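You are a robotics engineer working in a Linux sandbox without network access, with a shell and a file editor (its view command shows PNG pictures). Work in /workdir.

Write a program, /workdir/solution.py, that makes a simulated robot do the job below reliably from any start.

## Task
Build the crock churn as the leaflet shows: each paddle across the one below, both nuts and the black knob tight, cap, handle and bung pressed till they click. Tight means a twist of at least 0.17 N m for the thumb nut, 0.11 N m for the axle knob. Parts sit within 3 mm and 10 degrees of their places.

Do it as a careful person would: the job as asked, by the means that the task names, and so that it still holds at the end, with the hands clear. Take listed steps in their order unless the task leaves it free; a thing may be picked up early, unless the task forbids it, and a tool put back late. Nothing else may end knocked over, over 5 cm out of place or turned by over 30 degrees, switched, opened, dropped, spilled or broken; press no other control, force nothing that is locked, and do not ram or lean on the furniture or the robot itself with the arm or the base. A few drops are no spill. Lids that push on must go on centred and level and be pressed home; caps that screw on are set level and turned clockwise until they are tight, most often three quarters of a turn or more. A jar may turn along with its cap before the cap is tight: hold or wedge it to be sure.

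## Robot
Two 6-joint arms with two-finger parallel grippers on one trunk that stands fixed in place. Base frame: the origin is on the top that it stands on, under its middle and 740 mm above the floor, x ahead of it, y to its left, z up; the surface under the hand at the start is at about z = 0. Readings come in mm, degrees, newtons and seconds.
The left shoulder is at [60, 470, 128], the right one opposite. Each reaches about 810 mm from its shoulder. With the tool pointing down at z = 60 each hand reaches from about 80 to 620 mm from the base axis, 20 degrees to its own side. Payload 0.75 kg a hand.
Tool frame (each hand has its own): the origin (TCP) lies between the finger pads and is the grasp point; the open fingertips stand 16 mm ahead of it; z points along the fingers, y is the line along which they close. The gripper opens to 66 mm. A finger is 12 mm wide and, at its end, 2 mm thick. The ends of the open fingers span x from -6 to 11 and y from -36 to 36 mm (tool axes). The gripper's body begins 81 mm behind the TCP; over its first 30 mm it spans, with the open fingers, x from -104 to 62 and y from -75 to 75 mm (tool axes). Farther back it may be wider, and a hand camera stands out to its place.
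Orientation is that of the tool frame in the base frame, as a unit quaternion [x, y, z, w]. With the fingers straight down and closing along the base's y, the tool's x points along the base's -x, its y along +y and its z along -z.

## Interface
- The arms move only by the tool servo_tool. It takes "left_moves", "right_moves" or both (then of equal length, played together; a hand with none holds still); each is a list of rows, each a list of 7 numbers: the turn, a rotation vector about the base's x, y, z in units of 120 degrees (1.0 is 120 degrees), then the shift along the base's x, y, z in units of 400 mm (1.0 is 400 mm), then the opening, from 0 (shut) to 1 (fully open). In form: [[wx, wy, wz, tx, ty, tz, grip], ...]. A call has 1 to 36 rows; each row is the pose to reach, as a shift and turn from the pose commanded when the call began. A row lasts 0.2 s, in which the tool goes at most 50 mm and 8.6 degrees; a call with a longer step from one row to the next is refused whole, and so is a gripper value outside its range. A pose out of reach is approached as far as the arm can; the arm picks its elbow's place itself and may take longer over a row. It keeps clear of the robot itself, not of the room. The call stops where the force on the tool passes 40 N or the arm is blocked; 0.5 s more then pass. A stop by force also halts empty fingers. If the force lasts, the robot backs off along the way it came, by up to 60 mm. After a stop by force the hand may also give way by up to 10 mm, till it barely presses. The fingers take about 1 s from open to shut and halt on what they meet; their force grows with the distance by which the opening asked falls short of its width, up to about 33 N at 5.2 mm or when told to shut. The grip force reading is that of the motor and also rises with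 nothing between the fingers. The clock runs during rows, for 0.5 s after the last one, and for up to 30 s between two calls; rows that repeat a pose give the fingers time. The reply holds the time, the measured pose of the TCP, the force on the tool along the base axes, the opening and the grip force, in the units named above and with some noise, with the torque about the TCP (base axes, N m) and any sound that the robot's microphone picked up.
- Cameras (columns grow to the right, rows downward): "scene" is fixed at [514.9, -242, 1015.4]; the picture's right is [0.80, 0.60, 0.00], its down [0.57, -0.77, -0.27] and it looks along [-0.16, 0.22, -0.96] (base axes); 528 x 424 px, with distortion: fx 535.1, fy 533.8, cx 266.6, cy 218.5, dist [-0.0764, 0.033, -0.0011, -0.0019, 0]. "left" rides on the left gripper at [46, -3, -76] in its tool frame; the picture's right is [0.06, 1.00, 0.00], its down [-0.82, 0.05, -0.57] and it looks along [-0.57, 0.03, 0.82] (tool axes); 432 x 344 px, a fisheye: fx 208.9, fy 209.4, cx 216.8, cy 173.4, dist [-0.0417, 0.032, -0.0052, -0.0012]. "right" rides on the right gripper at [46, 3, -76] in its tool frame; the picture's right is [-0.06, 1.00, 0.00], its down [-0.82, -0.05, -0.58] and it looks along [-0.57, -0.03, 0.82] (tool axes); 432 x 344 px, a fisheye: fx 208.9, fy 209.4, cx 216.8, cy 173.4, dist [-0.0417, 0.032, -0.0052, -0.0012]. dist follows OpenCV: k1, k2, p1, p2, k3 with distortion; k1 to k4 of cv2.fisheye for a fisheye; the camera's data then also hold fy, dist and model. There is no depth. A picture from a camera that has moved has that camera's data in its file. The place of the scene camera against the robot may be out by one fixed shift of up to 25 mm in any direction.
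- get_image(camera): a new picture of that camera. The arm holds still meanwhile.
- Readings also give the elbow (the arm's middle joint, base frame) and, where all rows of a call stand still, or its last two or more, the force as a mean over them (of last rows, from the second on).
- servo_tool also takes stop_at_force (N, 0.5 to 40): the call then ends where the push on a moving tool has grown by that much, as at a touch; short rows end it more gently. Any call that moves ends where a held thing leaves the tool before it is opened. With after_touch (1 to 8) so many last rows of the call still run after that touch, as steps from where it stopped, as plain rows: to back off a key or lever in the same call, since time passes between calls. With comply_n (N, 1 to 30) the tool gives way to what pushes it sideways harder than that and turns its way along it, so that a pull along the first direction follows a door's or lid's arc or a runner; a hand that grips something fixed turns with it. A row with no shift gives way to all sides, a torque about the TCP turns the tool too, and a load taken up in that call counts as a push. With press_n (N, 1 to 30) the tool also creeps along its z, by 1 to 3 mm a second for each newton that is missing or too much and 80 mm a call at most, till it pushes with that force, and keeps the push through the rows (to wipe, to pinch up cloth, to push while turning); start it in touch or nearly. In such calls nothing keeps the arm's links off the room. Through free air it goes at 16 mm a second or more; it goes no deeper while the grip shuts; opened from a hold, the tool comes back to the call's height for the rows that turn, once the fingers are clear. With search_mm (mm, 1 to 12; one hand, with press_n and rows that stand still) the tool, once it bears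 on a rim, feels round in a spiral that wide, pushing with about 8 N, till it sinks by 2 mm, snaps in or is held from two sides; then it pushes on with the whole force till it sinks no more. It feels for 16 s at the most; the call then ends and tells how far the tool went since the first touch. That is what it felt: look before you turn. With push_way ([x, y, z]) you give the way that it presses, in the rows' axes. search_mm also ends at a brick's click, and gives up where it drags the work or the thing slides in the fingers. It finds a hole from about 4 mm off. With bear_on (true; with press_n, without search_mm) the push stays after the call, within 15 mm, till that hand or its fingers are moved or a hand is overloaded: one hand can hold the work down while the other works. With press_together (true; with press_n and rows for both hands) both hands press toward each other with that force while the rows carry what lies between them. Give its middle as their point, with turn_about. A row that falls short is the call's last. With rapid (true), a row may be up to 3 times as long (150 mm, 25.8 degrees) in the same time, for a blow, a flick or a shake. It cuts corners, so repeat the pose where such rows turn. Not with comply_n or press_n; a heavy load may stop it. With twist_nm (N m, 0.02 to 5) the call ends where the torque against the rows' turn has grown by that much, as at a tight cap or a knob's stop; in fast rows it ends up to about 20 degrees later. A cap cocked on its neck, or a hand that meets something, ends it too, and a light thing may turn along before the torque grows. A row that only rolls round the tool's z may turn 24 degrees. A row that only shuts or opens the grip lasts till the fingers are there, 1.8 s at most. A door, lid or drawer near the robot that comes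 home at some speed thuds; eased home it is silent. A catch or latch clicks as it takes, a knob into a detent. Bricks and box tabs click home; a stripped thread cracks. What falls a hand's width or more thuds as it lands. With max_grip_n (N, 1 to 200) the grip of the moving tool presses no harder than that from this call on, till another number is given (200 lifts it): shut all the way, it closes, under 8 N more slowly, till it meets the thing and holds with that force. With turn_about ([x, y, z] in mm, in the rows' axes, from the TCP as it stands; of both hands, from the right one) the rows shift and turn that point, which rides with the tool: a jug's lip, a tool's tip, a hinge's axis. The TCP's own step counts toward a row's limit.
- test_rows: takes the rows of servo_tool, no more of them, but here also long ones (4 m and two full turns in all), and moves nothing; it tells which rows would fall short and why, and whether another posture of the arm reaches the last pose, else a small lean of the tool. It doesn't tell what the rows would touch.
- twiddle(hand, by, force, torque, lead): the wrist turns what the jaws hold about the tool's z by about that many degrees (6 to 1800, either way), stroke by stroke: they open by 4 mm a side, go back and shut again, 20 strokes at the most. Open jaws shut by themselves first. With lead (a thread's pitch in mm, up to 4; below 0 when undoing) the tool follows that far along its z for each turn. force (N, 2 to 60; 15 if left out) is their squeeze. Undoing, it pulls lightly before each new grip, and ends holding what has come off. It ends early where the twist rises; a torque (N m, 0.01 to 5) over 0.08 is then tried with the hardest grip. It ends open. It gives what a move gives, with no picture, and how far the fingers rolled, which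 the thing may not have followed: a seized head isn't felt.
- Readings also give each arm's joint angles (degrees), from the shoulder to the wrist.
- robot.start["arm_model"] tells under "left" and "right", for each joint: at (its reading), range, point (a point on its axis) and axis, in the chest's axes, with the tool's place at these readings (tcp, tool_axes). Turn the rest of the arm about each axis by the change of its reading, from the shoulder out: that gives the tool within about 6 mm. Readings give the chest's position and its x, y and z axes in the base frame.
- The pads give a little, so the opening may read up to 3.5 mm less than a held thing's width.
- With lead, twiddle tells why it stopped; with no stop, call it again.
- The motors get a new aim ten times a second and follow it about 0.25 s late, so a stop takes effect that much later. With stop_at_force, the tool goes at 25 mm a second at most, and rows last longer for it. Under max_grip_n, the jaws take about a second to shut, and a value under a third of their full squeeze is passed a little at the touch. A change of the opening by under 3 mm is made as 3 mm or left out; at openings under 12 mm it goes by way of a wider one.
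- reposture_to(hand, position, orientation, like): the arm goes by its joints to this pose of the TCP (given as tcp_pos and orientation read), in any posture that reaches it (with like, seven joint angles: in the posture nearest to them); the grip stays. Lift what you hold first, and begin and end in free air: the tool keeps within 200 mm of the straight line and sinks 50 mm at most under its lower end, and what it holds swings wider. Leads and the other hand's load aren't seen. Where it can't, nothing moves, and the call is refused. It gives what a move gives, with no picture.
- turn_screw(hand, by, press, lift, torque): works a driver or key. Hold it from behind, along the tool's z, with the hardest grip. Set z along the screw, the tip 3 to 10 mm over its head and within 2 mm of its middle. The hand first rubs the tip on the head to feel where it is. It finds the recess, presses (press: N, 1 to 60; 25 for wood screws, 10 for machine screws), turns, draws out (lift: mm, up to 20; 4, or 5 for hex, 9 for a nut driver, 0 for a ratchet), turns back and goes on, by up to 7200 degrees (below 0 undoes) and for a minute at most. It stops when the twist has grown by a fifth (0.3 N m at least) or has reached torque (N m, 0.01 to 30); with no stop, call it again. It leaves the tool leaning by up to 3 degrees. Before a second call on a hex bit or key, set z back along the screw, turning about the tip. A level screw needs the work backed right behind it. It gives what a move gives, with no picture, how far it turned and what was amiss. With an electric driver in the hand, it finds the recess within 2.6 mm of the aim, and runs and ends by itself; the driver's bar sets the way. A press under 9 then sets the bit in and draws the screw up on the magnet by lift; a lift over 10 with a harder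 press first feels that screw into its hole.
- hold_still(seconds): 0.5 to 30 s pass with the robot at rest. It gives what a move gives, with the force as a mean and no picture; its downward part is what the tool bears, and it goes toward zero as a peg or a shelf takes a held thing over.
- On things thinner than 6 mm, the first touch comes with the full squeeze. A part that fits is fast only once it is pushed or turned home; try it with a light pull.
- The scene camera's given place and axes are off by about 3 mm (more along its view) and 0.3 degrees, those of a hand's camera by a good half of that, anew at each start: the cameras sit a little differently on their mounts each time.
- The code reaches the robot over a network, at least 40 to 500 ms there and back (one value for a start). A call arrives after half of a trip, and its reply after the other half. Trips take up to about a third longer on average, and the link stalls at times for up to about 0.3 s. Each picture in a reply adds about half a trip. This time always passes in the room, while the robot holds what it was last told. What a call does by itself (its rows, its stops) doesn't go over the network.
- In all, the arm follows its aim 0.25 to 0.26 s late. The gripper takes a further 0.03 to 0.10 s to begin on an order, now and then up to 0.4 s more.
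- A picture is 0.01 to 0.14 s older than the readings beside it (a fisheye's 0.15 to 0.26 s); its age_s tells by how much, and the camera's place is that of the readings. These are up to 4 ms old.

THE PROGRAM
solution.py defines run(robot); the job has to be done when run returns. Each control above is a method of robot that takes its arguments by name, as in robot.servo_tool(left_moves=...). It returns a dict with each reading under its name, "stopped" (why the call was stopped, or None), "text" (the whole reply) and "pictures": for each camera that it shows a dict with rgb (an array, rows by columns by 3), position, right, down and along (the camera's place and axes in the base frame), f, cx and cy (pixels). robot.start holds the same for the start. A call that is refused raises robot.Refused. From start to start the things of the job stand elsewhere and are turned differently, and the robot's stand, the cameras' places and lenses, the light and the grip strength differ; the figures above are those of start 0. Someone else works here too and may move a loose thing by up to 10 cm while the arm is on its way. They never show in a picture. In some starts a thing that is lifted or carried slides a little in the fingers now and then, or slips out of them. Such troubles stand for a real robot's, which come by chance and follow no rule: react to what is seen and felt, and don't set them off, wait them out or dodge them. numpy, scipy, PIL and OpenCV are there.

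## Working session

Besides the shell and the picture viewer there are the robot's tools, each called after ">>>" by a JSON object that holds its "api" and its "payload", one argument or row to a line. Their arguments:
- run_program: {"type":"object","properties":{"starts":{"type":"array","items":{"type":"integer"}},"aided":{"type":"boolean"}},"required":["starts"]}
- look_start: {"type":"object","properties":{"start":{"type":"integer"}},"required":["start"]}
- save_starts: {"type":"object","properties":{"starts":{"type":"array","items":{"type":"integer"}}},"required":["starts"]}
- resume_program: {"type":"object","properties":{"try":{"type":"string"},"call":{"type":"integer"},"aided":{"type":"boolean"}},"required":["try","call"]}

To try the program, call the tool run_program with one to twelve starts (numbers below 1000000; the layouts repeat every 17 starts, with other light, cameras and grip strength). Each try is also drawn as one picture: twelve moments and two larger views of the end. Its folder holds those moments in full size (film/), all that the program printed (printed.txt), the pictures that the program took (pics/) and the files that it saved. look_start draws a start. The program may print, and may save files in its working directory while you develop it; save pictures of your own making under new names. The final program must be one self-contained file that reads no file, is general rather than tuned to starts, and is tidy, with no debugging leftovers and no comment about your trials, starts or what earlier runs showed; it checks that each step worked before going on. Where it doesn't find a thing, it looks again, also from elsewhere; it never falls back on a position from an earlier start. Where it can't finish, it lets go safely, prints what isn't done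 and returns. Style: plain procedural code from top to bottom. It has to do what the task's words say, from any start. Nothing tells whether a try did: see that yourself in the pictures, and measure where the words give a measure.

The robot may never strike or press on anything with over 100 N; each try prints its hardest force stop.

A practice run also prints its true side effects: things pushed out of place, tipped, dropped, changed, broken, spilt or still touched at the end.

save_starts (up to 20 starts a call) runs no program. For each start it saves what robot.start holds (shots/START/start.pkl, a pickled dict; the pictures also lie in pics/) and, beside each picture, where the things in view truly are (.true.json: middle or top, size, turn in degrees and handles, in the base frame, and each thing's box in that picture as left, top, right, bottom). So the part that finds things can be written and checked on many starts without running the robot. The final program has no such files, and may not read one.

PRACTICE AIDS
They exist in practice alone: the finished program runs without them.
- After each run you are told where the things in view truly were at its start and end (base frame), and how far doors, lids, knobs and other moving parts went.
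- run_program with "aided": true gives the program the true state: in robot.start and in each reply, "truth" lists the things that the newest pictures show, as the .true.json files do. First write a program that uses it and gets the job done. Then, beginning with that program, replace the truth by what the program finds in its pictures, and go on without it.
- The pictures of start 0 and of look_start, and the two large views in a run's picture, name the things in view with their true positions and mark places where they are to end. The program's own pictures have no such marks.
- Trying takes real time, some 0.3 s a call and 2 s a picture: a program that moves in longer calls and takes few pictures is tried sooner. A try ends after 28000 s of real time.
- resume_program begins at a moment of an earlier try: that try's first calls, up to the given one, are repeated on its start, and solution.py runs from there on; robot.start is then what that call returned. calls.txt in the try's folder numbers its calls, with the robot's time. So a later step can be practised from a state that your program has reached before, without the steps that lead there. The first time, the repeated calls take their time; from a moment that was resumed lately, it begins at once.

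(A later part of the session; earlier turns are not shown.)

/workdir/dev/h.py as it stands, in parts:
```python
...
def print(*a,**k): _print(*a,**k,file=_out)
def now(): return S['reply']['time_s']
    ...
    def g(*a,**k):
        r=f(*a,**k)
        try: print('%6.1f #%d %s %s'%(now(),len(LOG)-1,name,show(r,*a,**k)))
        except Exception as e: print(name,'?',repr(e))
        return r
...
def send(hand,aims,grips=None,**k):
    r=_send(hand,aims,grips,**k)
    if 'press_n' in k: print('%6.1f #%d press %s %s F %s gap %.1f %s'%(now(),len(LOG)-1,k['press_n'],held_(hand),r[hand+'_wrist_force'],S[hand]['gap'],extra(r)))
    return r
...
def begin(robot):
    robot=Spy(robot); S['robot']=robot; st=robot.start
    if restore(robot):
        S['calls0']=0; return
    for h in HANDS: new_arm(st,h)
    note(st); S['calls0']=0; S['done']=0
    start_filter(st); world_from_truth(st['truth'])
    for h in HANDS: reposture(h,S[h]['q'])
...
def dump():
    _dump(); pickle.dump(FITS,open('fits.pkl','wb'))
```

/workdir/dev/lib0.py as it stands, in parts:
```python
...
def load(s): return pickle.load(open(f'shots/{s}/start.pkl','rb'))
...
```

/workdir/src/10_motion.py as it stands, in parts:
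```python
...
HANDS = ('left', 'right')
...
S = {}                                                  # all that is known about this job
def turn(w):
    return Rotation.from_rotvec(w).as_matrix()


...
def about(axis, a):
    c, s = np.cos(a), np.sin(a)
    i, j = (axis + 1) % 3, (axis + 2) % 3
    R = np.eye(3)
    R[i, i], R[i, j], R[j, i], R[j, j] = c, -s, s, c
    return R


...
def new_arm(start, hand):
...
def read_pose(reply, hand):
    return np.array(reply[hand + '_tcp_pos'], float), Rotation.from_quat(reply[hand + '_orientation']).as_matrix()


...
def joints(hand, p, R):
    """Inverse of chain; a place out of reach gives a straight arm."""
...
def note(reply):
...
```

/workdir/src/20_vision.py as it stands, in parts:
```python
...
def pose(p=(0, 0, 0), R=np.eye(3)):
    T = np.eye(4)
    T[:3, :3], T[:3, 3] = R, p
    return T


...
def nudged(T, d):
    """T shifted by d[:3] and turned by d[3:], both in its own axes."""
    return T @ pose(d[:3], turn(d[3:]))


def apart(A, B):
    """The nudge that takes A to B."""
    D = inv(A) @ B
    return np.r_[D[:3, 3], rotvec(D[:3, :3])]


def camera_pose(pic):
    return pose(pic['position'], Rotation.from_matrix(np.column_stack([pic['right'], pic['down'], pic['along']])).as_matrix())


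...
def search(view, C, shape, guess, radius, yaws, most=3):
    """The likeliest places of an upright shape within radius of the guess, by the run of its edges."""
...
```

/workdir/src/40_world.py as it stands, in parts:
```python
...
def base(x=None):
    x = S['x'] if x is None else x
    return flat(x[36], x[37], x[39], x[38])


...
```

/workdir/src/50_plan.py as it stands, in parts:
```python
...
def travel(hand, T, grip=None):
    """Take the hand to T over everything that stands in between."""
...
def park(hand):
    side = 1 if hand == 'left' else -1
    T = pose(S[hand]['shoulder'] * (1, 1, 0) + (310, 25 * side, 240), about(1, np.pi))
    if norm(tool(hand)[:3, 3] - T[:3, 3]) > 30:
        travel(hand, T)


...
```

```bash
cd /workdir && cat > /tmp/m.py <<'E'
exec(open('/workdir/dev/env.py').read())
import re
run='017_start0'
L=pickle.load(open(f'/workdir/runs/{run}/log.pkl','rb'))
st=L[0][2]
for h in HANDS: new_arm(st,h)
lines=[l for l in open(f'/workdir/runs/{run}/trace.txt') if re.match(r' *[\d.]+ #',l)]
n=0
for a,b in zip(lines,lines[1:]):
    if ' settle ' in b:
        c0,c1=[int(re.search(r'#(\d+)',l).group(1)) for l in (a,b)]
        if c1-c0<4: continue
        n+=1
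        if n%3: continue
        print(b.strip())
        prev=None
        for c in range(c0,c1+1):
            nm,k,o=L[c]
            while 'left_tcp_pos' not in o: c-=1; o=L[c][2]
            h='left' if 'left_moves' in L[c1][1] else 'right'
            q=joints(h,*read_pose(o,h))
            if prev is not None: print('    rows',len(k.get(h+'_moves',[])),np.degrees(q-prev).round(2))
            prev=q
E
python /tmp/m.py | head -90
```

```text
93.7 #54 settle 0.38 askew [ 0.5  0.2 -0. ]
    rows 9 [-0.47  2.68  3.63  0.39 -2.61  0.46]
    rows 7 [ 0.01 -0.16 -0.2   0.47 -0.71 -0.07]
    rows 7 [0.01 0.1  0.21 0.06 0.97 0.02]
    rows 7 [ 0.02 -0.08  0.13 -0.27 -1.   -0.02]
    rows 7 [ 0.01  0.06  0.68  0.17 -0.18  0.04]
175.5 #96 settle 0.97 askew [-0.   0.3 -0. ]
    rows 10 [-0.    7.03 11.8  -0.45 -8.78  1.16]
    rows 7 [ 0.    0.01  0.49  0.51 -1.21  0.11]
    rows 7 [ 0.02 -0.03 -0.47  0.2  -0.04 -0.07]
    rows 7 [-0.01 -0.07 -0.05  0.06  0.78  0.01]
    rows 7 [ 0.03  0.11  0.22 -0.12 -0.1   0.03]
284.4 #155 settle 2.71 askew [ 0.1 -0.8  0. ]
    rows 7 [-0.05  0.41  0.68 -0.47 -0.35  0.02]
    rows 7 [ 0.02 -0.12 -0.49  0.03  0.83 -0.07]
    rows 7 [ 0.02  0.04 -0.03 -0.12 -0.04  0.02]
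    rows 7 [-0.07  0.07 -0.27  0.19 -0.25 -0.06]
    rows 7 [0.01 0.06 0.48 0.18 0.49 0.02]
412.6 #225 settle 0.74 askew [ 0.3  0.2 -0.1]
    rows 7 [ 0.01  0.01 -0.    0.33  0.07  0.43]
    rows 7 [ 0.01 -0.05 -0.55 -0.05  0.37 -0.01]
    rows 7 [-0.03  0.13  0.68  0.11  0.36 -0.19]
    rows 7 [ 0.08  0.05 -0.19  0.21 -0.55  0.18]
    rows 7 [-0.    0.03  0.07 -0.14 -0.11 -0.11]
935.7 #638 settle 0.37 askew [ 0.1 -0.4 -0. ]
    rows 7 [ 0.03 -0.1   0.21  0.14 -0.61  0.67]
    rows 7 [0.   0.11 0.17 0.13 0.4  0.08]
    rows 7 [ 0.01 -0.08 -0.25 -0.25 -0.1   0.03]
    rows 7 [-0.01  0.04  0.04  0.07 -0.36 -0.01]
    rows 7 [-0.05 -0.01  0.14  0.09  0.16 -0.06]
1020.2 #680 settle 0.54 askew [-0.   0.1  0. ]
    rows 10 [ 0.07  1.28  3.38  0.04 -2.7   0.62]
    rows 7 [-0.06 -0.06 -0.09 -0.35 -0.04 -0.1 ]
    rows 7 [ 0.05  0.14  0.28  0.09 -0.08  0.2 ]
    rows 7 [-0.05 -0.05 -0.15  0.28 -0.16 -0.17]
    rows 7 [-0.02  0.04  0.08 -0.16  0.01  0.09]
1108.0 #731 settle 0.66 askew [ 0.4 -0.2 -0. ]
    rows 7 [-0.07  0.15  0.18  0.31  0.71 -0.1 ]
    rows 7 [ 0.07 -0.05 -0.14  0.24 -0.18  0.14]
    rows 7 [ 0.01  0.03 -0.05  0.    0.08  0.  ]
    rows 7 [ 0.03  0.06 -0.   -0.    0.06  0.02]
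    rows 7 [-0.09 -0.01 -0.03 -0.15  0.08 -0.08]
1157.8 #757 settle 0.15 askew [ 0.1 -0.1 -0. ]
    rows 7 [-0.02 -0.09 -0.27  0.07 -0.29 -0.02]
    rows 9 [ 0.13  0.68  1.85 -0.47 -1.59  0.42]
    rows 7 [ 0.01  0.03  0.    0.07 -0.44  0.02]
    rows 7 [ 0.02 -0.07 -0.32  0.06  0.4  -0.  ]
1295.3 #840 settle 0.38 askew [-0.5  0.3  0. ]
    rows 9 [ 0.31  2.16  3.36  0.15 -3.81 -0.32]
    rows 7 [-0.01 -0.05 -0.05 -1.03 -1.02  0.81]
    rows 7 [-0.1  -0.03 -0.05  0.1   0.08 -0.02]
    rows 7 [-0.01  0.09  0.16  0.18 -0.36  0.12]
    rows 7 [-0.04 -0.1  -0.11  0.02  0.43 -0.11]
1347.0 #867 settle 0.51 askew [-0.5 -0.2  0.1]
    rows 10 [ 0.28  1.29  2.41 -0.09 -2.77  0.17]
    rows 7 [-0.09 -0.06 -0.08 -0.88 -0.79  0.1 ]
    rows 7 [-0.06 -0.05 -0.29  0.3   0.68 -0.21]
    rows 7 [ 0.01 -0.    0.07  0.02  0.08  0.16]
    rows 7 [-0.01 -0.03 -0.03  0.19 -0.28 -0.04]
1434.0 #917 settle 0.95 askew [-0.1 -0.4  0. ]
    rows 7 [-0.05 -0.04 -0.13 -0.42  0.49 -0.15]
    rows 7 [-0.02  0.03  0.08  0.4   0.14 -0.11]
    rows 7 [ 0.   -0.16 -0.25 -0.05 -0.15 -0.09]
    rows 7 [-0.03  0.08  0.17 -0.01  0.02 -0.02]
    rows 7 [-0.03 -0.03 -0.06  0.02  0.02 -0.04]
1531.0 #971 settle 1.01 askew [ 0.4  0.7 -0. ]
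    rows 7 [ 0.03  0.    0.72  0.21 -0.66  0.11]
    rows 7 [-0.02  0.01 -0.01 -0.04 -0.81  0.01]
    rows 7 [-0.04 -0.04 -0.05  0.04  0.36 -0.06]
    rows 7 [ 0.01 -0.02 -0.05 -0.    0.03  0.  ]
    rows 7 [-0.02  0.08  0.09  0.18  0.26 -0.08]
1596.5 #1007 settle 0.55 askew [-0.1  0.2  0. ]
    rows 7 [ 0.02  0.    0.39 -0.1  -0.46  0.04]
    rows 10 [ 0.05 -0.83 -1.38 -0.15  1.9   0.38]
    rows 7 [-0.04 -0.08 -0.12  0.07 -0.63 -0.16]
    rows 7 [-0.01 -0.01 -0.15  0.    0.14 -0.01]
    rows 7 [-0.03 -0.02 -0.01  0.01 -0.01 -0.03]
1648.9 #1034 settle 1.17 askew [ 0.1 -0.6 -0. ]
    rows 7 [-0.01 -0.01 -0.06 -0.11  0.41 -0.03]
    rows 7 [-0.    0.07  0.21  0.14  0.25  0.07]
    rows 7 [ 0.03  0.03  0.02 -0.26 -0.04 -0.01]
    rows 7 [-0.04 -0.01 -0.13  0.34  0.07 -0.02]
    rows 7 [ 0.02 -0.06 -0.1   0.17  0.02 -0.02]
```

```bash
cd /workdir && cat > /tmp/m.py <<'E'
exec(open('/workdir/dev/env.py').read())
import re
out=[]
for run in ('017_start0','017_start1','017_start2'):
  L=pickle.load(open(f'/workdir/runs/{run}/log.pkl','rb'))
  st=L[0][2]
  for h in HANDS: new_arm(st,h)
  aim={}; last={}; hist={h:[] for h in HANDS}
  for c,(nm,k,o) in enumerate(L):
    if 'left_tcp_pos' not in o: continue
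    q={h:joints(h,*read_pose(o,h)) for h in HANDS}
    if nm=='reposture_to': aim[k['hand']]=(np.array(k['position']),Rotation.from_quat(k['orientation']).as_matrix())
    if nm=='servo_tool':
      for h in HANDS:
        if h+'_moves' in k and h in aim:
            p0,R0=aim[h]; a0=joints(h,p0,R0); A=[]
            for r in k[h+'_moves']:
                r=np.array(r); p,R=p0+400*r[3:6],turn(r[:3]*np.radians(120))@R0; A.append(joints(h,p,R)-a0)
            A=np.degrees(A); aim[h]=(p,R)
            if o['stopped']: del aim[h]; continue
            if np.abs(A[:,:3]).max()<.02:
                kind='still' if np.abs(A).max()<.02 else 'roll' if np.abs(A[:,:5]).max()<.03 else 'wrist'
                out.append(dict(kind=kind,A=A,lead=np.degrees(a0-last[h]),dq=np.degrees(q[h]-last[h]),run=run,c=c,h=h,q=q[h]))
    last=q
pickle.dump(out,open('/tmp/w.pkl','wb'))
for kind in ('still','roll','wrist'):
    D=np.array([o['dq'] for o in out if o['kind']==kind]); print(kind,len(D),D.std(0), (np.abs(D[:,2])>.15).mean())
W=[o for o in out if o['kind']=='wrist']
for o in W[:50]: print(o['c'],o['h'][0],'lead',o['lead'][1:5].round(2),'pitch',o['A'][[0,3,-1],4].round(2) if len(o['A'])>5 else o['A'][:,4],'twist',o['A'][[0,3],3].round(2),'dq',o['dq'][1:5].round(2))
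E
python /tmp/m.py | head -90
```

```text
still 132 [0.08 0.05 0.12 0.2  0.22 0.29] 0.12878787878787878
roll 365 [ 0.05  0.05  0.09  0.1   0.16 52.16] 0.07945205479452055
wrist 384 [0.04 0.07 0.2  0.35 0.4  0.37] 0.2838541666666667
9 l lead [ 1.03 -0.51 -0.22  0.13] pitch [ 0.56 -0.35 -0.22] twist [-0.48  0.54] dq [-0.02 -0.03  0.12  0.06]
10 l lead [ 1.04 -0.48  0.03 -0.14] pitch [ 0.81 -0.1   0.04] twist [-0. -0.] dq [ 0.04  0.01 -0.07 -0.11]
11 l lead [ 1.   -0.49  0.1   0.01] pitch [ 0.76 -0.15 -0.01] twist [ 0. -0.] dq [ 0.05  0.11  0.11 -0.01]
12 l lead [ 0.95 -0.6  -0.01  0.01] pitch [ 0.63 -0.29 -0.15] twist [0. 0.] dq [-0.05 -0.11  0.08 -0.15]
13 l lead [ 0.99 -0.49 -0.09  0.01] pitch [ 0.  0. -0.] twist [ 0.52 -0.5 ] dq [ 0.   -0.01  0.    0.02]
22 l lead [ 1.44 -0.62 -0.07  0.08] pitch [0.   0.57 0.53] twist [ 0.56 -0.3 ] dq [0.05 0.05 0.03 0.32]
23 l lead [ 1.39 -0.67 -0.28  0.29] pitch [-0.62  0.2   0.09] twist [ 0.71 -0.16] dq [ 0.05  0.03 -0.38  0.29]
24 l lead [ 1.34 -0.7   0.07  0.09] pitch [ 0.56 -0.23 -0.13] twist [-0.56  0.23] dq [-0.03 -0.11  0.15 -0.1 ]
25 l lead [ 1.37 -0.59  0.05  0.05] pitch [-0.51  0.28  0.18] twist [-0.62  0.16] dq [-0.02 -0.05  0.21  0.5 ]
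26 l lead [ 1.39 -0.55 -0.08 -0.26] pitch [ 0.53 -0.16 -0.1 ] twist [ 0.61 -0.18] dq [ 0.07  0.07  0.15 -0.18]
40 r lead [ 0.82 -0.29  0.1  -0.17] pitch [0. 0. 0.] twist [ 0.  -0.9] dq [ 0.08  0.09 -0.85 -0.27]
41 r lead [ 0.73 -0.38  0.19  0.1 ] pitch [-0.57  0.36  0.21] twist [-0.62  0.25] dq [-0.05 -0.05  0.48  0.19]
51 r lead [ 0.93 -0.13 -0.13 -0.61] pitch [ 0.84 -0.38 -0.13] twist [-0.    0.66] dq [-0.16 -0.2   0.47 -0.71]
52 r lead [ 1.09  0.07 -0.02 -0.03] pitch [0.   0.67 0.44] twist [0. 0.] dq [0.1  0.21 0.06 0.97]
53 r lead [ 0.99 -0.14 -0.07 -0.56] pitch [ 0.   -0.62 -0.48] twist [ 0.54 -0.2 ] dq [-0.08  0.13 -0.27 -1.  ]
54 r lead [ 1.07 -0.27  0.08 -0.04] pitch [-0.66  0.18  0.06] twist [-0.58  0.11] dq [ 0.06  0.68  0.17 -0.18]
65 r lead [ 0.64 -0.23 -0.16 -0.39] pitch [ 0.   -0.61 -0.5 ] twist [ 0.63 -0.09] dq [ 0.03  0.16 -0.05 -0.8 ]
74 r lead [ 1.73 -0.72  0.02  0.33] pitch [ 0. -0.  0.] twist [ 0.   -0.85] dq [-0.07 -0.3  -0.57  0.39]
75 r lead [ 1.8  -0.42 -0.2  -0.06] pitch [0.73 0.09 0.14] twist [ 0. -0.] dq [ 0.07 -0.22 -0.25  0.08]
76 r lead [ 1.73 -0.2   0.04 -0.  ] pitch [ 0.  0. -0.] twist [-0.55  0.31] dq [ 0.18  0.73  0.13 -0.34]
77 r lead [ 1.55 -0.94  0.1   0.33] pitch [ 0.18 -0.46 -0.42] twist [-0.69  0.18] dq [-0.03 -0.68  0.22  0.41]
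78 r lead [ 1.57 -0.26 -0.06 -0.49] pitch [1.1  0.14 0.29] twist [ 0.58 -0.29] dq [-0.01  0.16 -0.36 -0.26]
84 r lead [ 0.84 -0.7  -0.02  0.07] pitch [0.   0.74 0.63] twist [ 0.   -0.73] dq [-0.11  0.28 -0.41  0.33]
85 r lead [ 0.94 -0.99 -0.29  0.37] pitch [ 0.47 -0.44 -0.3 ] twist [-0.31  0.45] dq [-0.07 -0.25  0.09 -0.28]
86 r lead [ 1.01 -0.73 -0.01  0.35] pitch [-0.38  0.48  0.36] twist [0. 0.] dq [ 0.15  0.29 -0.08  0.45]
87 r lead [ 0.86 -1.02  0.07  0.26] pitch [ 0.36 -0.48 -0.36] twist [-0.64  0.13] dq [-0.04  0.23  0.09 -0.63]
93 r lead [ 0.85 -0.61  0.15 -0.26] pitch [ 0.   -0.5  -0.37] twist [0.   0.56] dq [ 0.01  0.49  0.51 -1.21]
94 r lead [ 0.84 -1.1   0.15  0.59] pitch [-0.93 -0.1  -0.21] twist [-0.6   0.12] dq [-0.03 -0.47  0.2  -0.04]
95 r lead [ 0.87 -0.64 -0.    0.42] pitch [0.   0.56 0.45] twist [ 0.53 -0.19] dq [-0.07 -0.05  0.06  0.78]
96 r lead [ 0.94 -0.59 -0.19  0.09] pitch [ 0.57 -0.17 -0.09] twist [ 0.67 -0.05] dq [ 0.11  0.22 -0.12 -0.1 ]
107 r lead [ 0.9  -0.21  0.1   0.1 ] pitch [-0.22  0.51  0.44] twist [-0.32  0.35] dq [ 0.29 -0.   -0.07  0.61]
108 r lead [ 0.61 -0.21  0.47 -0.07] pitch [ 0.39 -0.24 -0.2 ] twist [-0.75 -0.08] dq [ 0.03  0.03 -0.12  0.07]
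109 r lead [ 0.58 -0.24  0.46 -0.34] pitch [ 0.   -0.09 -0.04] twist [-0.71 -0.05] dq [-0.04 -0.03  0.17 -0.24]
110 r lead [ 0.62 -0.21  0.19 -0.15] pitch [ 0.63 -0.07 -0.  ] twist [-0.44  0.23] dq [0.05 0.09 0.28 0.22]
111 r lead [ 0.58 -0.3   0.09 -0.37] pitch [ 0.   -0.2  -0.13] twist [ 0. -0.] dq [-0.04 -0.06 -0.01  0.03]
120 r lead [ 2.08 -0.02  0.   -0.49] pitch [ 0.44 -0.33 -0.24] twist [0. 0.] dq [ 0.08  0.28  0.22 -0.52]
131 r lead [ 0.14 -0.8   0.16 -0.24] pitch [ 0.   -0.55 -0.48] twist [0.   0.68] dq [ 0.   -0.    0.82 -0.91]
132 r lead [ 0.13 -0.8  -0.1   0.18] pitch [-0.52  0.17  0.11] twist [ 0.53 -0.14] dq [-0.08 -0.11 -0.09  0.51]
133 r lead [ 0.22 -0.69 -0.09 -0.21] pitch [ 0.54 -0.09 -0.05] twist [ 0.45 -0.22] dq [ 0.09  0.01 -0.19 -0.11]
142 r lead [ 1.57 -0.81  0.06  0.31] pitch [-0.08 -0.71 -0.67] twist [ 0.27 -0.44] dq [ 0.07 -0.38 -0.15 -0.  ]
143 r lead [ 1.51 -0.43 -0.16 -0.36] pitch [-0.21  0.43  0.38] twist [ 0.68 -0.03] dq [-0.1 -0.2  0.   0.1]
144 r lead [ 1.61 -0.23 -0.12 -0.07] pitch [-0.42  0.22  0.18] twist [0. 0.] dq [ 0.13  0.48 -0.12 -0.34]
145 r lead [ 1.47 -0.71 -0.    0.45] pitch [-1.02 -0.1  -0.24] twist [0. 0.] dq [-0.   -0.19  0.03  0.53]
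146 r lead [ 1.47 -0.52 -0.03 -0.32] pitch [ 0.67 -0.1  -0.01] twist [-0.  0.] dq [ 0.06  0.11 -0.13 -0.28]
151 r lead [ 2.   -0.44  0.24  0.24] pitch [-0.54  0.13  0.07] twist [ 0.   -0.74] dq [ 0.41  0.68 -0.47 -0.35]
152 r lead [ 1.59 -1.12  0.04  0.66] pitch [ 0. -0.  0.] twist [-0.43  0.26] dq [-0.12 -0.49  0.03  0.83]
153 r lead [ 1.71 -0.63  0.2  -0.17] pitch [ 0.62 -0.23 -0.12] twist [-0.67  0.02] dq [ 0.04 -0.03 -0.12 -0.04]
154 r lead [ 1.67 -0.6   0.29 -0.25] pitch [ 0.76 -0.09  0.02] twist [-0.68  0.01] dq [ 0.07 -0.27  0.19 -0.25]
155 r lead [ 1.6  -0.33  0.04  0.03] pitch [-0.42  0.45  0.33] twist [-0.44  0.24] dq [0.06 0.48 0.18 0.49]
160 r lead [ 1.44 -1.51  0.03  0.74] pitch [-0.26 -0.9  -0.85] twist [-0.   -0.72] dq [ 0.11 -0.19 -0.63 -0.47]
```

```bash
cd /workdir && cat > /tmp/m.py <<'E'
exec(open('/workdir/dev/env.py').read())
import re
out=[]
for run in ('017_start0','017_start1','017_start2','010_start0','010_start1','009_start11','009_start14'):
  try: L=pickle.load(open(f'/workdir/runs/{run}/log.pkl','rb'))
  except Exception as e: continue
  st=L[0][2]
  for h in HANDS: new_arm(st,h)
  aim={}; last={}
  for c,(nm,k,o) in enumerate(L):
    if 'left_tcp_pos' not in o: continue
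    q={h:joints(h,*read_pose(o,h)) for h in HANDS}
    if nm=='reposture_to': aim[k['hand']]=(np.array(k['position']),Rotation.from_quat(k['orientation']).as_matrix())
    for h in HANDS:
        if nm=='servo_tool' and h+'_moves' in k and h in aim:
            p0,R0=aim[h]; a0=joints(h,p0,R0); A=[]
            for r in k[h+'_moves']:
                r=np.array(r); p,R=p0+400*r[3:6],turn(r[:3]*np.radians(120))@R0; A.append(joints(h,p,R)-a0)
            A=np.degrees(A); aim[h]=(p,R)
            if o['stopped']: del aim[h]; continue
            m=np.abs(A).max(0)>.02
            kind='still' if not m.any() else 'roll' if not m[:5].any() else 'wrist' if not m[:3].any() else 'dip' if not m[[0,2,3,4]].any() else 'move'
            out.append(dict(kind=kind,A=A,lead=np.degrees(a0-last[h]),dq=np.degrees(q[h]-last[h]),run=run,c=c,h=h,q=q[h],dt=o['time_s']-t,held=o[h+'_grip_force']>8,F=o[h+'_wrist_force'],dg=o[h+'_finger_gap']-g[h]))
        elif last and not(nm=='reposture_to' and k['hand']==h): out.append(dict(kind='idle',dq=np.degrees(q[h]-last[h]),held=0))
    last=q; t=o['time_s']; g={h:o[h+'_finger_gap'] for h in HANDS}
pickle.dump(out,open('/tmp/w.pkl','wb'))
for kind in ('idle','still','roll','wrist','dip'):
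  for held in (0,1):
    D=np.array([o['dq'] for o in out if o['kind']==kind and o['held']==held])
    if len(D): print(kind,held,len(D),D.mean(0),D.std(0), (np.abs(D[:,2])>.15).mean())
W=[o for o in out if o['kind']=='dip' and not o['held']]
for o in W[:30]: print(o['c'],o['h'][0],'lead',o['lead'].round(2),'dq',o['dq'].round(2))
W=[o for o in out if o['kind']=='wrist']
X=np.array([np.r_[o['lead'][1:5],o['A'][0,3:5],o['A'][3,3:5],1] for o in W if len(o['A'])==7]); Y=np.array([o['dq'][2] for o in W if len(o['A'])==7])
b=np.linalg.lstsq(X,Y,rcond=None)[0]; print(b,(Y-X@b).std(),Y.std())
for h in HANDS:
  for run in ('017_start0','017_start1','017_start2'):
    Y=[o['dq'][2] for o in W if o['h']==h and o['run']==run]; print(h,run,len(Y),np.std(Y) if Y else '')
E
python /tmp/m.py | head -90
```

```text
idle 0 1966 [-0.    0.04  0.04 -0.    0.   -0.  ] [0.02 0.97 1.22 0.04 0.55 0.05] 0.007121057985757884
still 0 84 [-0.01  0.    0.02  0.03 -0.07  0.11] [0.06 0.05 0.12 0.24 0.22 0.33] 0.16666666666666666
still 1 80 [-0.   -0.   -0.01  0.   -0.07 -0.05] [0.1  0.05 0.11 0.15 0.2  0.19] 0.1
roll 0 69 [  0.    -0.     0.    -0.02   0.01 -97.28] [ 0.04  0.05  0.1   0.13  0.22 14.64] 0.10144927536231885
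roll 1 296 [-0.   -0.    0.    0.    0.   21.73] [ 0.05  0.05  0.08  0.09  0.14 25.05] 0.07432432432432433
wrist 0 165 [-0.    0.01  0.01  0.02 -0.   -0.11] [0.04 0.06 0.15 0.46 0.4  0.51] 0.19393939393939394
wrist 1 268 [-0.01  0.01 -0.02 -0.01 -0.02 -0.  ] [0.04 0.07 0.24 0.24 0.4  0.18] 0.332089552238806
dip 0 44 [ 0.01 -1.95  0.01 -0.03  0.09 -0.01] [0.06 0.97 0.2  0.17 0.25 0.15] 0.2727272727272727
dip 1 66 [ 0.   -1.5  -0.28 -0.04  0.05  0.02] [0.04 0.66 0.41 0.14 0.35 0.07] 0.6212121212121212
14 l lead [ 0.11  0.99 -0.47 -0.42 -0.01  0.26] dq [-0.01 -5.02  0.13 -0.23  0.1  -0.02]
42 r lead [-0.18  0.79 -0.33 -0.16  0.12 -0.02] dq [-0.05 -2.41 -0.01  0.04  0.38 -0.26]
66 r lead [ 0.23  0.61 -0.39 -0.14 -0.09  0.25] dq [ 0.14 -2.13  0.25 -0.17 -0.03  0.35]
112 r lead [-0.05  0.61 -0.23  0.1  -0.53 -0.08] dq [-0.11 -2.83  0.07  0.28 -0.52 -0.25]
134 r lead [ 0.21  0.13 -0.7  -0.07 -0.16  0.17] dq [ 0.27 -4.02 -0.28 -0.3   0.15  0.09]
195 r lead [ 0.08  0.97 -0.14  0.14  0.12 -0.28] dq [ 0.02 -1.94  0.06  0.19 -0.04 -0.43]
226 r lead [ 0.15  1.54 -1.   -0.2  -0.06  0.14] dq [ 0.03 -1.53 -0.92 -0.27  0.29  0.21]
241 r lead [ 0.11  0.8  -0.67 -0.03  0.16  0.13] dq [ 0.04 -1.62 -0.11 -0.1   0.54  0.07]
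262 r lead [-0.1   1.58 -0.6   0.08  0.44  0.  ] dq [-0.01 -0.63  0.06  0.13  0.68 -0.14]
421 l lead [-0.04  1.67 -0.6   0.09 -0.34 -0.25] dq [ 0.   -0.65  0.    0.07 -0.03 -0.05]
435 l lead [-0.18  0.73 -0.49 -0.    0.24  0.01] dq [ 0.   -1.99  0.   -0.11  0.41  0.09]
571 l lead [-0.07  0.99 -0.52 -0.07 -0.24 -0.09] dq [ 0.   -1.5   0.1  -0.01 -0.3  -0.11]
626 l lead [ 0.11  1.06 -0.74 -0.03  0.11  0.19] dq [ 0.01 -1.49  0.03  0.14  0.09 -0.04]
704 l lead [-0.11  1.16 -0.12 -0.04 -0.55 -0.13] dq [ 0.01 -1.73 -0.08 -0.09 -0.11  0.16]
788 l lead [-0.01  1.14 -0.15  0.07 -0.47 -0.11] dq [ 0.03 -1.88  0.16  0.11 -0.29  0.04]
814 l lead [ 0.04  1.22 -0.35 -0.11 -0.25 -0.11] dq [ 0.01 -1.45 -0.23 -0.18  0.25 -0.  ]
828 l lead [ 0.28  0.82 -0.58  0.05 -0.19  0.19] dq [ 0.11 -1.77  0.    0.03  0.05  0.12]
918 l lead [-0.11  1.03 -0.57 -0.25 -0.08  0.1 ] dq [-0.01 -2.4   0.24 -0.02  0.14 -0.11]
936 l lead [ 0.07  1.23 -0.38 -0.04 -0.09  0.08] dq [ 0.04 -3.76  0.02 -0.03  0.14 -0.02]
972 l lead [-0.03  1.39 -0.15 -0.03 -0.66 -0.18] dq [ 0.03 -1.44 -0.07  0.03 -0.07  0.02]
14 r lead [ 0.25  1.01 -0.57 -0.19 -0.02  0.02] dq [ 0.04 -4.55 -0.48 -0.17  0.47 -0.02]
40 r lead [-0.08  1.11 -0.47 -0.18 -0.38  0.11] dq [-0.05 -1.51  0.13  0.11 -0.04 -0.08]
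54 r lead [ 0.19  0.79 -0.77 -0.06 -0.01  0.14] dq [ 0.05 -1.78 -0.09 -0.04  0.29  0.09]
80 r lead [-0.12  0.8  -0.71 -0.2   0.04  0.08] dq [-0.02 -1.5  -0.2  -0.1   0.22 -0.11]
97 r lead [ 0.19  0.91 -0.56 -0.06  0.    0.02] dq [-0.02 -1.76 -0.06  0.06  0.41 -0.03]
14 r lead [-0.13  1.39 -0.55  0.17 -0.14 -0.08] dq [-0.04 -4.13 -0.05  0.07  0.02 -0.04]
38 r lead [-0.19  1.02 -0.41  0.03  0.08 -0.06] dq [-0.02 -1.42  0.08  0.1   0.04  0.03]
55 r lead [-0.06  0.97 -0.42  0.07  0.   -0.19] dq [-0.04 -1.97  0.03 -0.09  0.23  0.01]
85 r lead [-0.15  0.99 -0.52 -0.21 -0.35 -0.11] dq [-0.01 -1.61  0.1  -0.22 -0.52  0.1 ]
100 r lead [-0.02  0.97 -0.23 -0.12 -0.09 -0.06] dq [ 0.03 -1.71  0.24 -0.15  0.3   0.09]
[-0.03  0.39 -0.14  0.01 -0.06  0.   -0.01  0.06  0.25] 0.17232321379117002 0.21203479495495997
left 017_start0 170 0.16593543859023333
left 017_start1 0 
left 017_start2 25 0.07577300557542578
right 017_start0 76 0.3280816365997498
right 017_start1 24 0.14833524949397636
right 017_start2 89 0.12269150847776601
```

```bash
cd /workdir && cat > /tmp/m2.py <<'E'
exec(open('/workdir/dev/env.py').read())
for run in ('017_start0','017_start1','017_start2'):
  L=pickle.load(open(f'/workdir/runs/{run}/log.pkl','rb'))
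  st=L[0][2]
  for h in HANDS: new_arm(st,h)
  given={h:inv(pose(*read_pose(st,h)))@camera_pose(st['pictures'][h]) for h in HANDS}
  D=[];H=[]
  for c,(nm,k,o) in enumerate(L):
    if nm=='get_image' and k['camera']!='scene' and L[c-1][0]=='servo_tool':
        h=k['camera']; T=camera_pose(o['pictures'][h])@inv(given[h]); D.append(np.degrees(joints(h,T[:3,3],T[:3,:3])-q[h]))
    if 'left_tcp_pos' in o:
        q1={h:joints(h,*read_pose(o,h)) for h in HANDS}
        if nm=='hold_still': H.append(max([np.degrees(q1[h]-q[h]) for h in HANDS],key=norm))
        q=q1
  D=np.array(D); print(run,len(D),D.std(0),np.median(np.abs(D),0)); print(np.array(H).std(0))
out=pickle.load(open('/tmp/w.pkl','rb'))
W=[o for o in out if o['kind']=='still' and o['run']=='017_start0']
for o in W[:40]: print(o['c'],o['h'][0],'dg %.0f'%o['dg'],'lead',o['lead'].round(2),'dq',o['dq'].round(2))
E
python /tmp/m2.py | head -90
```

```text
017_start0 150 [0.07 0.17 0.31 0.07 0.18 0.18] [0.05 0.1  0.16 0.05 0.07 0.11]
[0.03 0.04 0.07 0.06 0.16 0.02]
017_start1 25 [0.07 0.06 0.09 0.07 0.09 0.09] [0.04 0.05 0.08 0.05 0.06 0.11]
[0.01 0.04 0.06 0.01 0.09 0.01]
017_start2 94 [0.08 0.14 0.25 0.11 0.16 0.16] [0.07 0.11 0.19 0.12 0.11 0.16]
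[0.01 0.27 0.5  0.03 0.27 0.01]
15 l dg -19 lead [ 0.12  0.79 -0.61 -0.2  -0.11  0.29] dq [ 0.01 -0.01 -0.03 -0.16  0.08  0.06]
29 l dg 9 lead [-0.04  0.95 -0.47 -0.09 -0.23 -0.08] dq [-0.03 -0.08 -0.15 -0.07  0.16 -0.02]
43 r dg -20 lead [-0.13  0.64 -0.32 -0.2  -0.26  0.25] dq [ 0.08  0.01  0.06 -0.08 -0.41  0.12]
57 r dg 10 lead [-0.08  0.98 -0.65  0.15  0.16 -0.09] dq [-0.04  0.07  0.43  0.12 -0.59 -0.04]
67 r dg -20 lead [ 0.09  0.43 -0.65  0.04 -0.06 -0.1 ] dq [-0.07 -0.05 -0.11 -0.09 -0.03  0.09]
99 r dg 10 lead [ 0.25  0.53 -0.1   0.21  0.38  0.14] dq [-0.05  0.04  0.24 -0.13 -0.42 -0.03]
113 r dg -20 lead [ 0.06  0.27 -0.3  -0.18 -0.02  0.16] dq [ 0.1  -0.04 -0.02 -0.1  -0.11  0.23]
123 r dg 10 lead [-0.1   0.76 -0.44 -0.03  0.33 -0.08] dq [ 0.    0.07  0.52 -0.04  0.13  0.  ]
135 r dg -20 lead [-0.05  0.31 -0.42  0.23 -0.3   0.07] dq [-0.12  0.04  0.05  0.28 -0.31 -0.17]
186 r dg 10 lead [-0.14  0.78 -0.45  0.11  0.22  0.11] dq [-0.06  0.01 -0.01  0.1  -0.33 -0.02]
196 r dg -19 lead [ 0.06  0.85 -0.2  -0.05  0.16  0.16] dq [-0.02 -0.04 -0.08 -0.02  0.3  -0.  ]
212 r dg 9 lead [-0.06  1.15  0.42 -0.13 -1.14  0.07] dq [ 0.07 -0.07  0.   -0.24 -0.16  0.06]
227 r dg -23 lead [ 0.12  1.12 -0.08  0.07 -0.35 -0.08] dq [-0.6   0.2   0.4  -0.13 -0.2  -0.03]
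233 r dg 15 lead [-0.04  0.68 -0.69  0.21 -0.01 -0.09] dq [-0.01 -0.05 -0.03  0.39 -0.11 -0.16]
242 r dg -19 lead [ 0.07  0.76 -0.55  0.07 -0.37  0.06] dq [ 0.02  0.02  0.05 -0.11 -0.24 -0.03]
255 r dg 13 lead [ 0.    0.91 -0.52  0.17  0.19  0.17] dq [-0.01 -0.06 -0.09  0.26  0.02 -0.04]
264 r dg -13 lead [-0.07  0.83 -0.63 -0.11 -0.04  0.07] dq [-0.01 -0.    0.09 -0.17 -0.25  0.01]
269 r dg 14 lead [ 0.02  0.94 -0.6  -0.01  0.36  0.86] dq [ 0.01 -0.01 -0.06  0.06  0.26  0.65]
275 r dg -13 lead [ 0.05  0.99 -0.61  0.03 -0.01 -0.29] dq [ 0.05  0.03  0.01 -0.16  0.03 -0.18]
280 r dg 14 lead [ 0.18  1.08 -0.49  0.04 -0.03  0.65] dq [ 0.03 -0.03 -0.11 -0.04 -0.04  0.45]
286 r dg -13 lead [ 0.12  1.07 -0.69  0.18 -0.08 -0.12] dq [ 0.06 -0.03 -0.08  0.08 -0.19 -0.11]
291 r dg 14 lead [ 0.31  1.18 -0.53  0.11  0.01  0.7 ] dq [ 0.06  0.07  0.12 -0.11 -0.38  0.39]
297 r dg -13 lead [ 0.22  1.14 -0.44 -0.07 -0.14 -0.09] dq [ 0.03 -0.04 -0.06 -0.08 -0.05 -0.06]
302 r dg 14 lead [ 0.3   1.16 -0.52  0.26  0.    0.66] dq [-0.01  0.03  0.08  0.04 -0.3   0.47]
308 r dg -13 lead [ 0.29  1.15 -0.4   0.07 -0.44  0.05] dq [ 0.2   0.02 -0.   -0.08 -0.06  0.17]
339 r dg 14 lead [ 0.48  1.04 -0.64 -0.07 -0.52  0.65] dq [ 0.04 -0.11 -0.13 -0.18 -0.41  0.22]
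345 r dg -14 lead [ 0.23  1.07 -0.59  0.3  -0.08  0.13] dq [ 0.05  0.    0.01  0.08 -0.09  0.03]
374 r dg 14 lead [ 0.33  1.   -0.72  0.12 -0.18  0.98] dq [-0.01 -0.06 -0.09  0.11 -0.01  0.22]
380 r dg -13 lead [ 0.32  1.03 -0.42  0.04 -0.12  0.17] dq [ 0.06 -0.02  0.05 -0.09 -0.48  0.06]
407 r dg 14 lead [ 0.46  1.17 -0.35  0.16 -0.02  1.41] dq [0.   0.03 0.08 0.23 0.07 0.59]
422 l dg -22 lead [-0.04  0.65 -0.6   0.02 -0.3  -0.2 ] dq [ 0.   -0.01  0.01 -0.   -0.01  0.  ]
428 l dg 15 lead [ 0.    0.69 -0.7  -0.04  0.24  0.2 ] dq [-0.   -0.01  0.    0.6   0.22 -0.4 ]
436 l dg -19 lead [-0.18  0.89 -0.5   0.11 -0.17 -0.08] dq [-0.02 -0.1  -0.16  0.12  0.09 -0.08]
449 l dg 13 lead [-0.15  0.3  -0.45 -0.1  -0.02 -0.29] dq [-0.01 -0.04  0.24 -0.   -0.28  0.01]
454 l dg -14 lead [-0.08  0.55 -0.58 -0.26 -0.09  0.09] dq [ 0.04  0.02  0.04  0.03 -0.13 -0.12]
459 l dg 14 lead [-0.2   0.6  -0.56 -0.23 -0.15  1.01] dq [-0.14 -0.05 -0.    0.07 -0.28  0.44]
464 l dg -13 lead [-0.08  0.61 -0.57 -0.04 -0.   -0.6 ] dq [ 0.12 -0.04  0.03  0.   -0.08 -0.36]
469 l dg 14 lead [-0.17  0.64 -0.67 -0.31 -0.07  1.16] dq [-0.01 -0.01 -0.02 -0.33 -0.11  0.88]
474 l dg -13 lead [-0.1   0.77 -0.48 -0.09 -0.19 -0.61] dq [ 0.01  0.03  0.03  0.17 -0.21 -0.41]
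479 l dg 14 lead [-0.21  0.79 -0.57 -0.23 -0.12  0.75] dq [ 0.    0.05  0.13 -0.25 -0.31  0.28]
```

```bash
cd /workdir && cat > /tmp/m2.py <<'E'
exec(open('/workdir/dev/env.py').read())
for run in ('017_start0','017_start2'):
  L=pickle.load(open(f'/workdir/runs/{run}/log.pkl','rb'))
  st=L[0][2]
  for h in HANDS: new_arm(st,h)
  given={h:inv(pose(*read_pose(st,h)))@camera_pose(st['pictures'][h]) for h in HANDS}
  n=0
  for c,(nm,k,o) in enumerate(L):
    if nm=='get_image' and k['camera']!='scene' and L[c-1][0]=='servo_tool' and L[c+1][0]=='hold_still':
        h=k['camera']; T=camera_pose(o['pictures'][h])@inv(given[h]); q0=joints(h,*read_pose(L[c-1][2],h)); q2=joints(h,*read_pose(L[c+1][2],h))
        print(c,h,'pic',np.degrees(joints(h,T[:3,3],T[:3,:3])-q0),'hold',np.degrees(q2-q0),'dp',T[:3,3]-read_pose(L[c-1][2],h)[0],read_pose(L[c+1][2],h)[0]-read_pose(L[c-1][2],h)[0], '%.2f'%(L[c+1][2]['time_s']-L[c-1][2]['time_s']))
  print({k:(v if k!='rgb' else 0) for k,v in L[6][2]['pictures'][list(L[6][2]['pictures'])[0]].items()}, [k for k in L[6][2]], L[7][2]['left_orientation'], L[7][2]['left_joint angles'])
E
python /tmp/m2.py | cut -c1-900
```

```text
31 left pic [-0.02 -0.1  -0.23  0.04  0.47 -0.05] hold [-0.    0.02 -0.06  0.03  0.4  -0.02] dp [-0.36  0.65  0.38] [-0.5  1.1  0.5] 1.40
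59 right pic [ 0.11 -0.5  -1.01 -0.03  0.51  0.13] hold [ 0.   -0.09 -0.19 -0.    0.1   0.  ] dp [-0.59  0.92  0.23] [0.  0.1 0.1] 1.40
101 right pic [ 0.1   0.08  0.11  0.13 -0.04  0.12] hold [ 0.01 -0.02 -0.08 -0.    0.06  0.02] dp [-1.33  0.35  0.24] [-0.1  0.1  0.2] 1.40
125 right pic [ 0.04 -0.25 -0.47  0.08  0.19  0.07] hold [ 0.02 -0.02  0.06 -0.   -0.08  0.02] dp [-0.27  0.95  0.09] [-0.1  0.2 -0.5] 1.40
188 right pic [ 0.1   0.11  0.12  0.12 -0.03  0.2 ] hold [-0.05 -0.01 -0.01  0.12 -0.   -0.03] dp [-1.36  0.35  0.41] [0.1 0.  0. ] 1.40
214 right pic [0.13 0.11 0.11 0.03 0.01 0.07] hold [ 0.03 -0.02 -0.07 -0.12  0.06 -0.  ] dp [-1.33  0.28  0.49] [ 0.1 -0.1  0.1] 1.40
409 right pic [-0.04  0.04  0.03  0.03  0.25  0.02] hold [ 0.01  0.01 -0.02 -0.01  0.14  0.01] dp [-0.17 -0.99  0.22] [-0.2 -0.4  0.2] 1.40
616 left pic [-0.1   0.03 -0.04 -0.04  0.2  -0.15] hold [-0.06  0.06  0.03  0.13 -0.07  0.  ] dp [-1.06 -0.06  0.5 ] [ 0.  -0.1  0.3] 1.40
697 left pic [-0.01 -0.04 -0.06 -0.02 -0.14 -0.04] hold [-0.01 -0.03 -0.06  0.    0.03 -0.01] dp [ 0.14 -0.71 -0.03] [ 0.  -0.1  0.1] 1.40
777 left pic [-0.04 -0.13 -0.29  0.01 -0.2  -0.1 ] hold [-0.05  0.04  0.05  0.03 -0.37 -0.03] dp [ 0.52 -1.69  0.48] [ 0.2 -1.1  0.2] 1.40
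802 left pic [-0.02 -0.07 -0.15 -0.    0.09 -0.04] hold [-0.04  0.04  0.04  0.09 -0.08 -0.04] dp [-0.04 -0.32  0.21] [ 0.  -0.1  0.1] 1.40
906 left pic [ 0.01 -0.11 -0.16  0.01 -0.03 -0.04] hold [ 0.01 -0.01 -0.03 -0.01  0.02  0.01] dp [ 0.41 -0.74  0.19] [0.1 0.  0.1] 1.40
960 left pic [-0.   -0.05 -0.07 -0.02 -0.08  0.  ] hold [ 0.    0.1   0.08 -0.02 -0.14  0.01] dp [ 0.15 -0.57 -0.08] [ 0.  -0.1  0.3] 1.40
1052 left pic [-0.01 -0.1  -0.18 -0.    0.03 -0.08] hold [ 0.01  0.02  0.01 -0.    0.01  0.01] dp [ 0.17 -0.57  0.08] [0.  0.1 0.1] 1.40
{'position': array([319.9, 199.6, 221.7]), 'right': array([0.65, 0.76, 0.  ]), 'down': array([ 0.63, -0.54,  0.56]), 'along': array([ 0.42, -0.36, -0.83]), 'f': 208.9, 'cx': 216.8, 'cy': 173.4, 'fy': 209.4, 'dist': array([-0.04,  0.03, -0.01, -0.  ]), 'model': 'fisheye', 'age_s': 0.197, 'rgb': 0} ['stopped', 'text', 'taken', 'truth', 'pictures'] [0.375, 0.925, -0.039, 0.034] [44.9, 10.2, 0.0, 94.1, 2.8, 70.5, -0.1]
31 right pic [ 0.09 -0.1  -0.18 -0.17  0.07  0.2 ] hold [0.   0.04 0.   0.   0.04 0.  ] dp [0.11 0.52 0.1 ] [-0.1 -0.1  0.3] 1.40
73 right pic [ 0.19 -0.25 -0.43 -0.18  0.06  0.29] hold [ 0.01 -0.04 -0.12  0.    0.08  0.02] dp [0.01 1.76 0.06] [0.  0.2 0.3] 1.40
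114 right pic [ 0.07 -0.2  -0.32 -0.13  0.15  0.16] hold [-0.   -0.03 -0.1  -0.    0.07 -0.  ] dp [0.3  0.76 0.02] [0.1 0.1 0.3] 1.40
152 right pic [ 0.16 -0.2  -0.33 -0.13  0.02  0.25] hold [-0.   -0.03 -0.1  -0.    0.07  0.  ] dp [-0.08  1.53  0.04] [0.1 0.1 0.3] 1.50
219 right pic [ 0.04 -0.32 -0.58 -0.14  0.26  0.16] hold [-0.01 -0.09 -0.19 -0.    0.11 -0.02] dp [ 0.51  0.68 -0.01] [0.2 0.1 0.2] 1.40
235 right pic [ 0.06 -0.29 -0.66 -0.21  0.32  0.08] hold [ 0.    0.86  1.59 -0.06 -0.83 -0.02] dp [0.15 0.02 0.39] [-0.1 -0.5  0.4] 1.40
425 right pic [ 0.25 -0.11 -0.22 -0.09 -0.04  0.32] hold [-0.   -0.03 -0.08 -0.    0.05 -0.  ] dp [-0.6   1.9   0.24] [0.1 0.1 0.2] 1.50
460 left pic [-0.04  0.44  0.79  0.01 -0.42 -0.07] hold [-0.   -0.03 -0.05  0.    0.02 -0.  ] dp [-0.74  0.93 -0.14] [ 0.  -0.1  0. ] 1.40
511 right pic [ 0.03  0.02  0.11 -0.06 -0.11  0.12] hold [-0.03  0.08  0.1   0.07 -0.12 -0.03] dp [-0.03  0.01 -0.36] [0.  0.  0.1] 1.50
573 right pic [ 0.08 -0.23 -0.35 -0.17  0.11  0.15] hold [ 0.01 -0.02 -0.1   0.    0.07  0.01] dp [ 0.44  0.88 -0.16] [0.  0.1 0.3] 1.40
{'position': array([144.5, -22.6, 218.5]), 'right': array([-0.65,  0.76, -0.02]), 'down': array([0.63, 0.55, 0.55]), 'along': array([ 0.43,  0.35, -0.83]), 'f': 208.9, 'cx': 216.8, 'cy': 173.4, 'fy': 209.4, 'dist': array([-0.04,  0.03, -0.01, -0.  ]), 'model': 'fisheye', 'age_s': 0.181, 'rgb': 0} ['stopped', 'text', 'taken', 'truth', 'pictures'] [0.001, 1.0, 0.001, -0.009] [-4.7, -8.5, 0.0, 98.4, -0.2, 91.1, -4.9]
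```

```bash
cd /workdir && cat > /tmp/m2.py <<'E'
exec(open('/workdir/dev/env.py').read())
for run in ('017_start0','017_start2','017_start1'):
  L=pickle.load(open(f'/workdir/runs/{run}/log.pkl','rb'))
  st=L[0][2]
  for h in HANDS:
    new_arm(st,h)
    P=[(pose(*read_pose(st,h)),camera_pose(st['pictures'][h]))]
    for c,(nm,k,o) in enumerate(L):
      if nm=='get_image' and k['camera']==h and L[c-1][0]=='servo_tool': P.append((pose(*read_pose(L[c-1][2],h)),camera_pose(o['pictures'][h])))
    if len(P)<8: continue
    G=inv(P[0][0])@P[0][1]
    def res(x,full):
        out=[]
        for T,C in P:
            M=T@nudged(G,x[:6]); M=pose(M[:3,3]+x[6:9]*full,turn(x[9:12]*full)@M[:3,:3])
            d=apart(M,C); out.append(np.r_[C[:3,3]-M[:3,3],np.degrees(d[3:])*3])
        return np.ravel(out)
    for full in (0,1):
        r=least_squares(res,np.zeros(12),args=(full,),loss='soft_l1',f_scale=.2); R=r.fun.reshape(-1,6)
        print(run,h,len(P),'full',full,'s',r.x[6:9],'E',np.degrees(r.x[9:12]),'m',nudged(G,r.x[:6])[:3,3],'med',np.median(np.abs(R),0)/[1,1,1,3,3,3],'p90',np.percentile(np.abs(R),90,0)/[1,1,1,3,3,3])
E
python /tmp/m2.py | cut -c1-900; cat start0/pics/000_left.json
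```

```text
017_start0 left 98 full 0 s [0. 0. 0.] E [0. 0. 0.] m [ 46.25  -3.27 -76.4 ] med [0.19 0.16 0.11 0.04 0.05 0.03] p90 [0.53 0.7  0.3  0.11 0.16 0.12]
017_start0 left 98 full 1 s [-0.25 -0.47  0.55] E [-0.03  0.07  0.  ] m [ 46.52  -2.85 -75.9 ] med [0.14 0.12 0.13 0.04 0.05 0.03] p90 [0.35 0.35 0.29 0.13 0.12 0.12]
017_start0 right 54 full 0 s [0. 0. 0.] E [0. 0. 0.] m [ 46.57   3.28 -75.95] med [0.35 0.22 0.15 0.03 0.05 0.05] p90 [1.19 0.63 0.35 0.12 0.15 0.17]
017_start0 right 54 full 1 s [-0.76 -0.08 -0.25] E [-0.03  0.05  0.04] m [ 46.4    2.76 -76.19] med [0.14 0.19 0.14 0.03 0.05 0.05] p90 [0.29 0.39 0.34 0.09 0.16 0.16]
017_start2 left 17 full 0 s [0. 0. 0.] E [0. 0. 0.] m [ 46.85  -3.26 -76.6 ] med [0.15 0.17 0.12 0.03 0.05 0.04] p90 [0.77 0.38 0.24 0.13 0.07 0.09]
017_start2 left 17 full 1 s [-0.65 -0.01  5.17] E [ 0.02 -0.05  0.9 ] m [ 46.53  -2.82 -71.43] med [0.13 0.09 0.11 0.03 0.03 0.03] p90 [0.21 0.19 0.25 0.12 0.07 0.09]
017_start2 right 79 full 0 s [0. 0. 0.] E [0. 0. 0.] m [ 46.42   3.5  -75.88] med [0.38 0.31 0.11 0.05 0.06 0.03] p90 [0.83 1.39 0.24 0.13 0.15 0.15]
017_start2 right 79 full 1 s [-0.69  0.84 -0.09] E [ 0.02 -0.09 -0.03] m [ 46.52   2.67 -75.95] med [0.12 0.11 0.11 0.04 0.05 0.03] p90 [0.29 0.29 0.26 0.08 0.12 0.18]
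017_start1 right 26 full 0 s [0. 0. 0.] E [0. 0. 0.] m [ 47.09   2.76 -75.91] med [0.21 0.28 0.15 0.03 0.04 0.03] p90 [0.59 0.43 0.37 0.11 0.1  0.09]
017_start1 right 26 full 1 s [-0.68 -0.28 -0.11] E [ 0.03 -0.11  0.01] m [ 46.47   2.78 -75.95] med [0.09 0.14 0.11 0.02 0.04 0.03] p90 [0.22 0.28 0.22 0.08 0.08 0.07]
{"position": [286.1, 113.1, 349.4], "right": [-0.0496, 0.9986, 0.0174], "down": [0.8268, 0.0314, 0.5615], "along": [0.5602, 0.0423, -0.8272], "f": 208.9, "cx": 216.8, "cy": 173.4, "fy": 209.4, "dist": [-0.0417, 0.032, -0.0052, -0.0012], "model": "fisheye", "age_s": 0.179}
```

```bash
cd /workdir && cat > dev/e13.py <<'E'
def run(robot):
    begin(robot)
    h='right'; arm=S[h]; park('left')
    T=pose(base()[:3,3]+(0,0,170),about(2,1.)@about(0,np.pi)); travel(h,T)
    def rep(tag,r): print(tag,'lead',np.degrees(arm['aim']-arm['q']).round(2),'q',np.degrees(arm['q']-q0).round(2),'t %.1f'%now())
    q0=arm['q'].copy(); a0=arm['aim'].copy(); e=np.radians(np.eye(6))
    for i in range(3): rep('hold',note(S['robot'].hold_still(seconds=.5)))
    for i in range(5): rep('still',send(h,[a0]*5))
    for i in range(10): rep('pitch+.1',send(h,[arm['aim']+.1*e[4]]))
    for i in range(10): rep('pitch-.1',send(h,[arm['aim']-.1*e[4]]))
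    for i in range(6): rep('pitch.6slow',send(h,[a0+.6*e[4]*(f if i%2==0 else 1-f) for f in np.linspace(0,1,7)[1:]])); rep('  hold',note(S['robot'].hold_still(seconds=.5)))
    for i in range(6): rep('pitch.6step',send(h,[a0+.6*e[4]*(i%2==0)])); rep('  hold',note(S['robot'].hold_still(seconds=.5)))
    for i in range(6): rep('pitch.6step+5',send(h,[a0+.6*e[4]*(i%2==0)]*6))
    for i in range(6): rep('twist.6step',send(h,[a0+.6*e[3]*(i%2==0)]))
    for i in range(6): rep('dip fast',send(h,[a0-2.5*e[1]*(f if i%2==0 else 1-f) for f in np.linspace(0,1,4)[1:]]))
    for i in range(6): rep('dip slow',send(h,[a0-2.5*e[1]*(f if i%2==0 else 1-f) for f in np.linspace(0,1,13)[1:]]))
    for i in range(12): rep('bend+.15',send(h,[arm['aim']+.15*e[2]]))
    for i in range(10): rep('az+.1',send(h,[arm['aim']+.1*e[0]]))
    dump()
E
./mk e13
```

```text
(no output)
```

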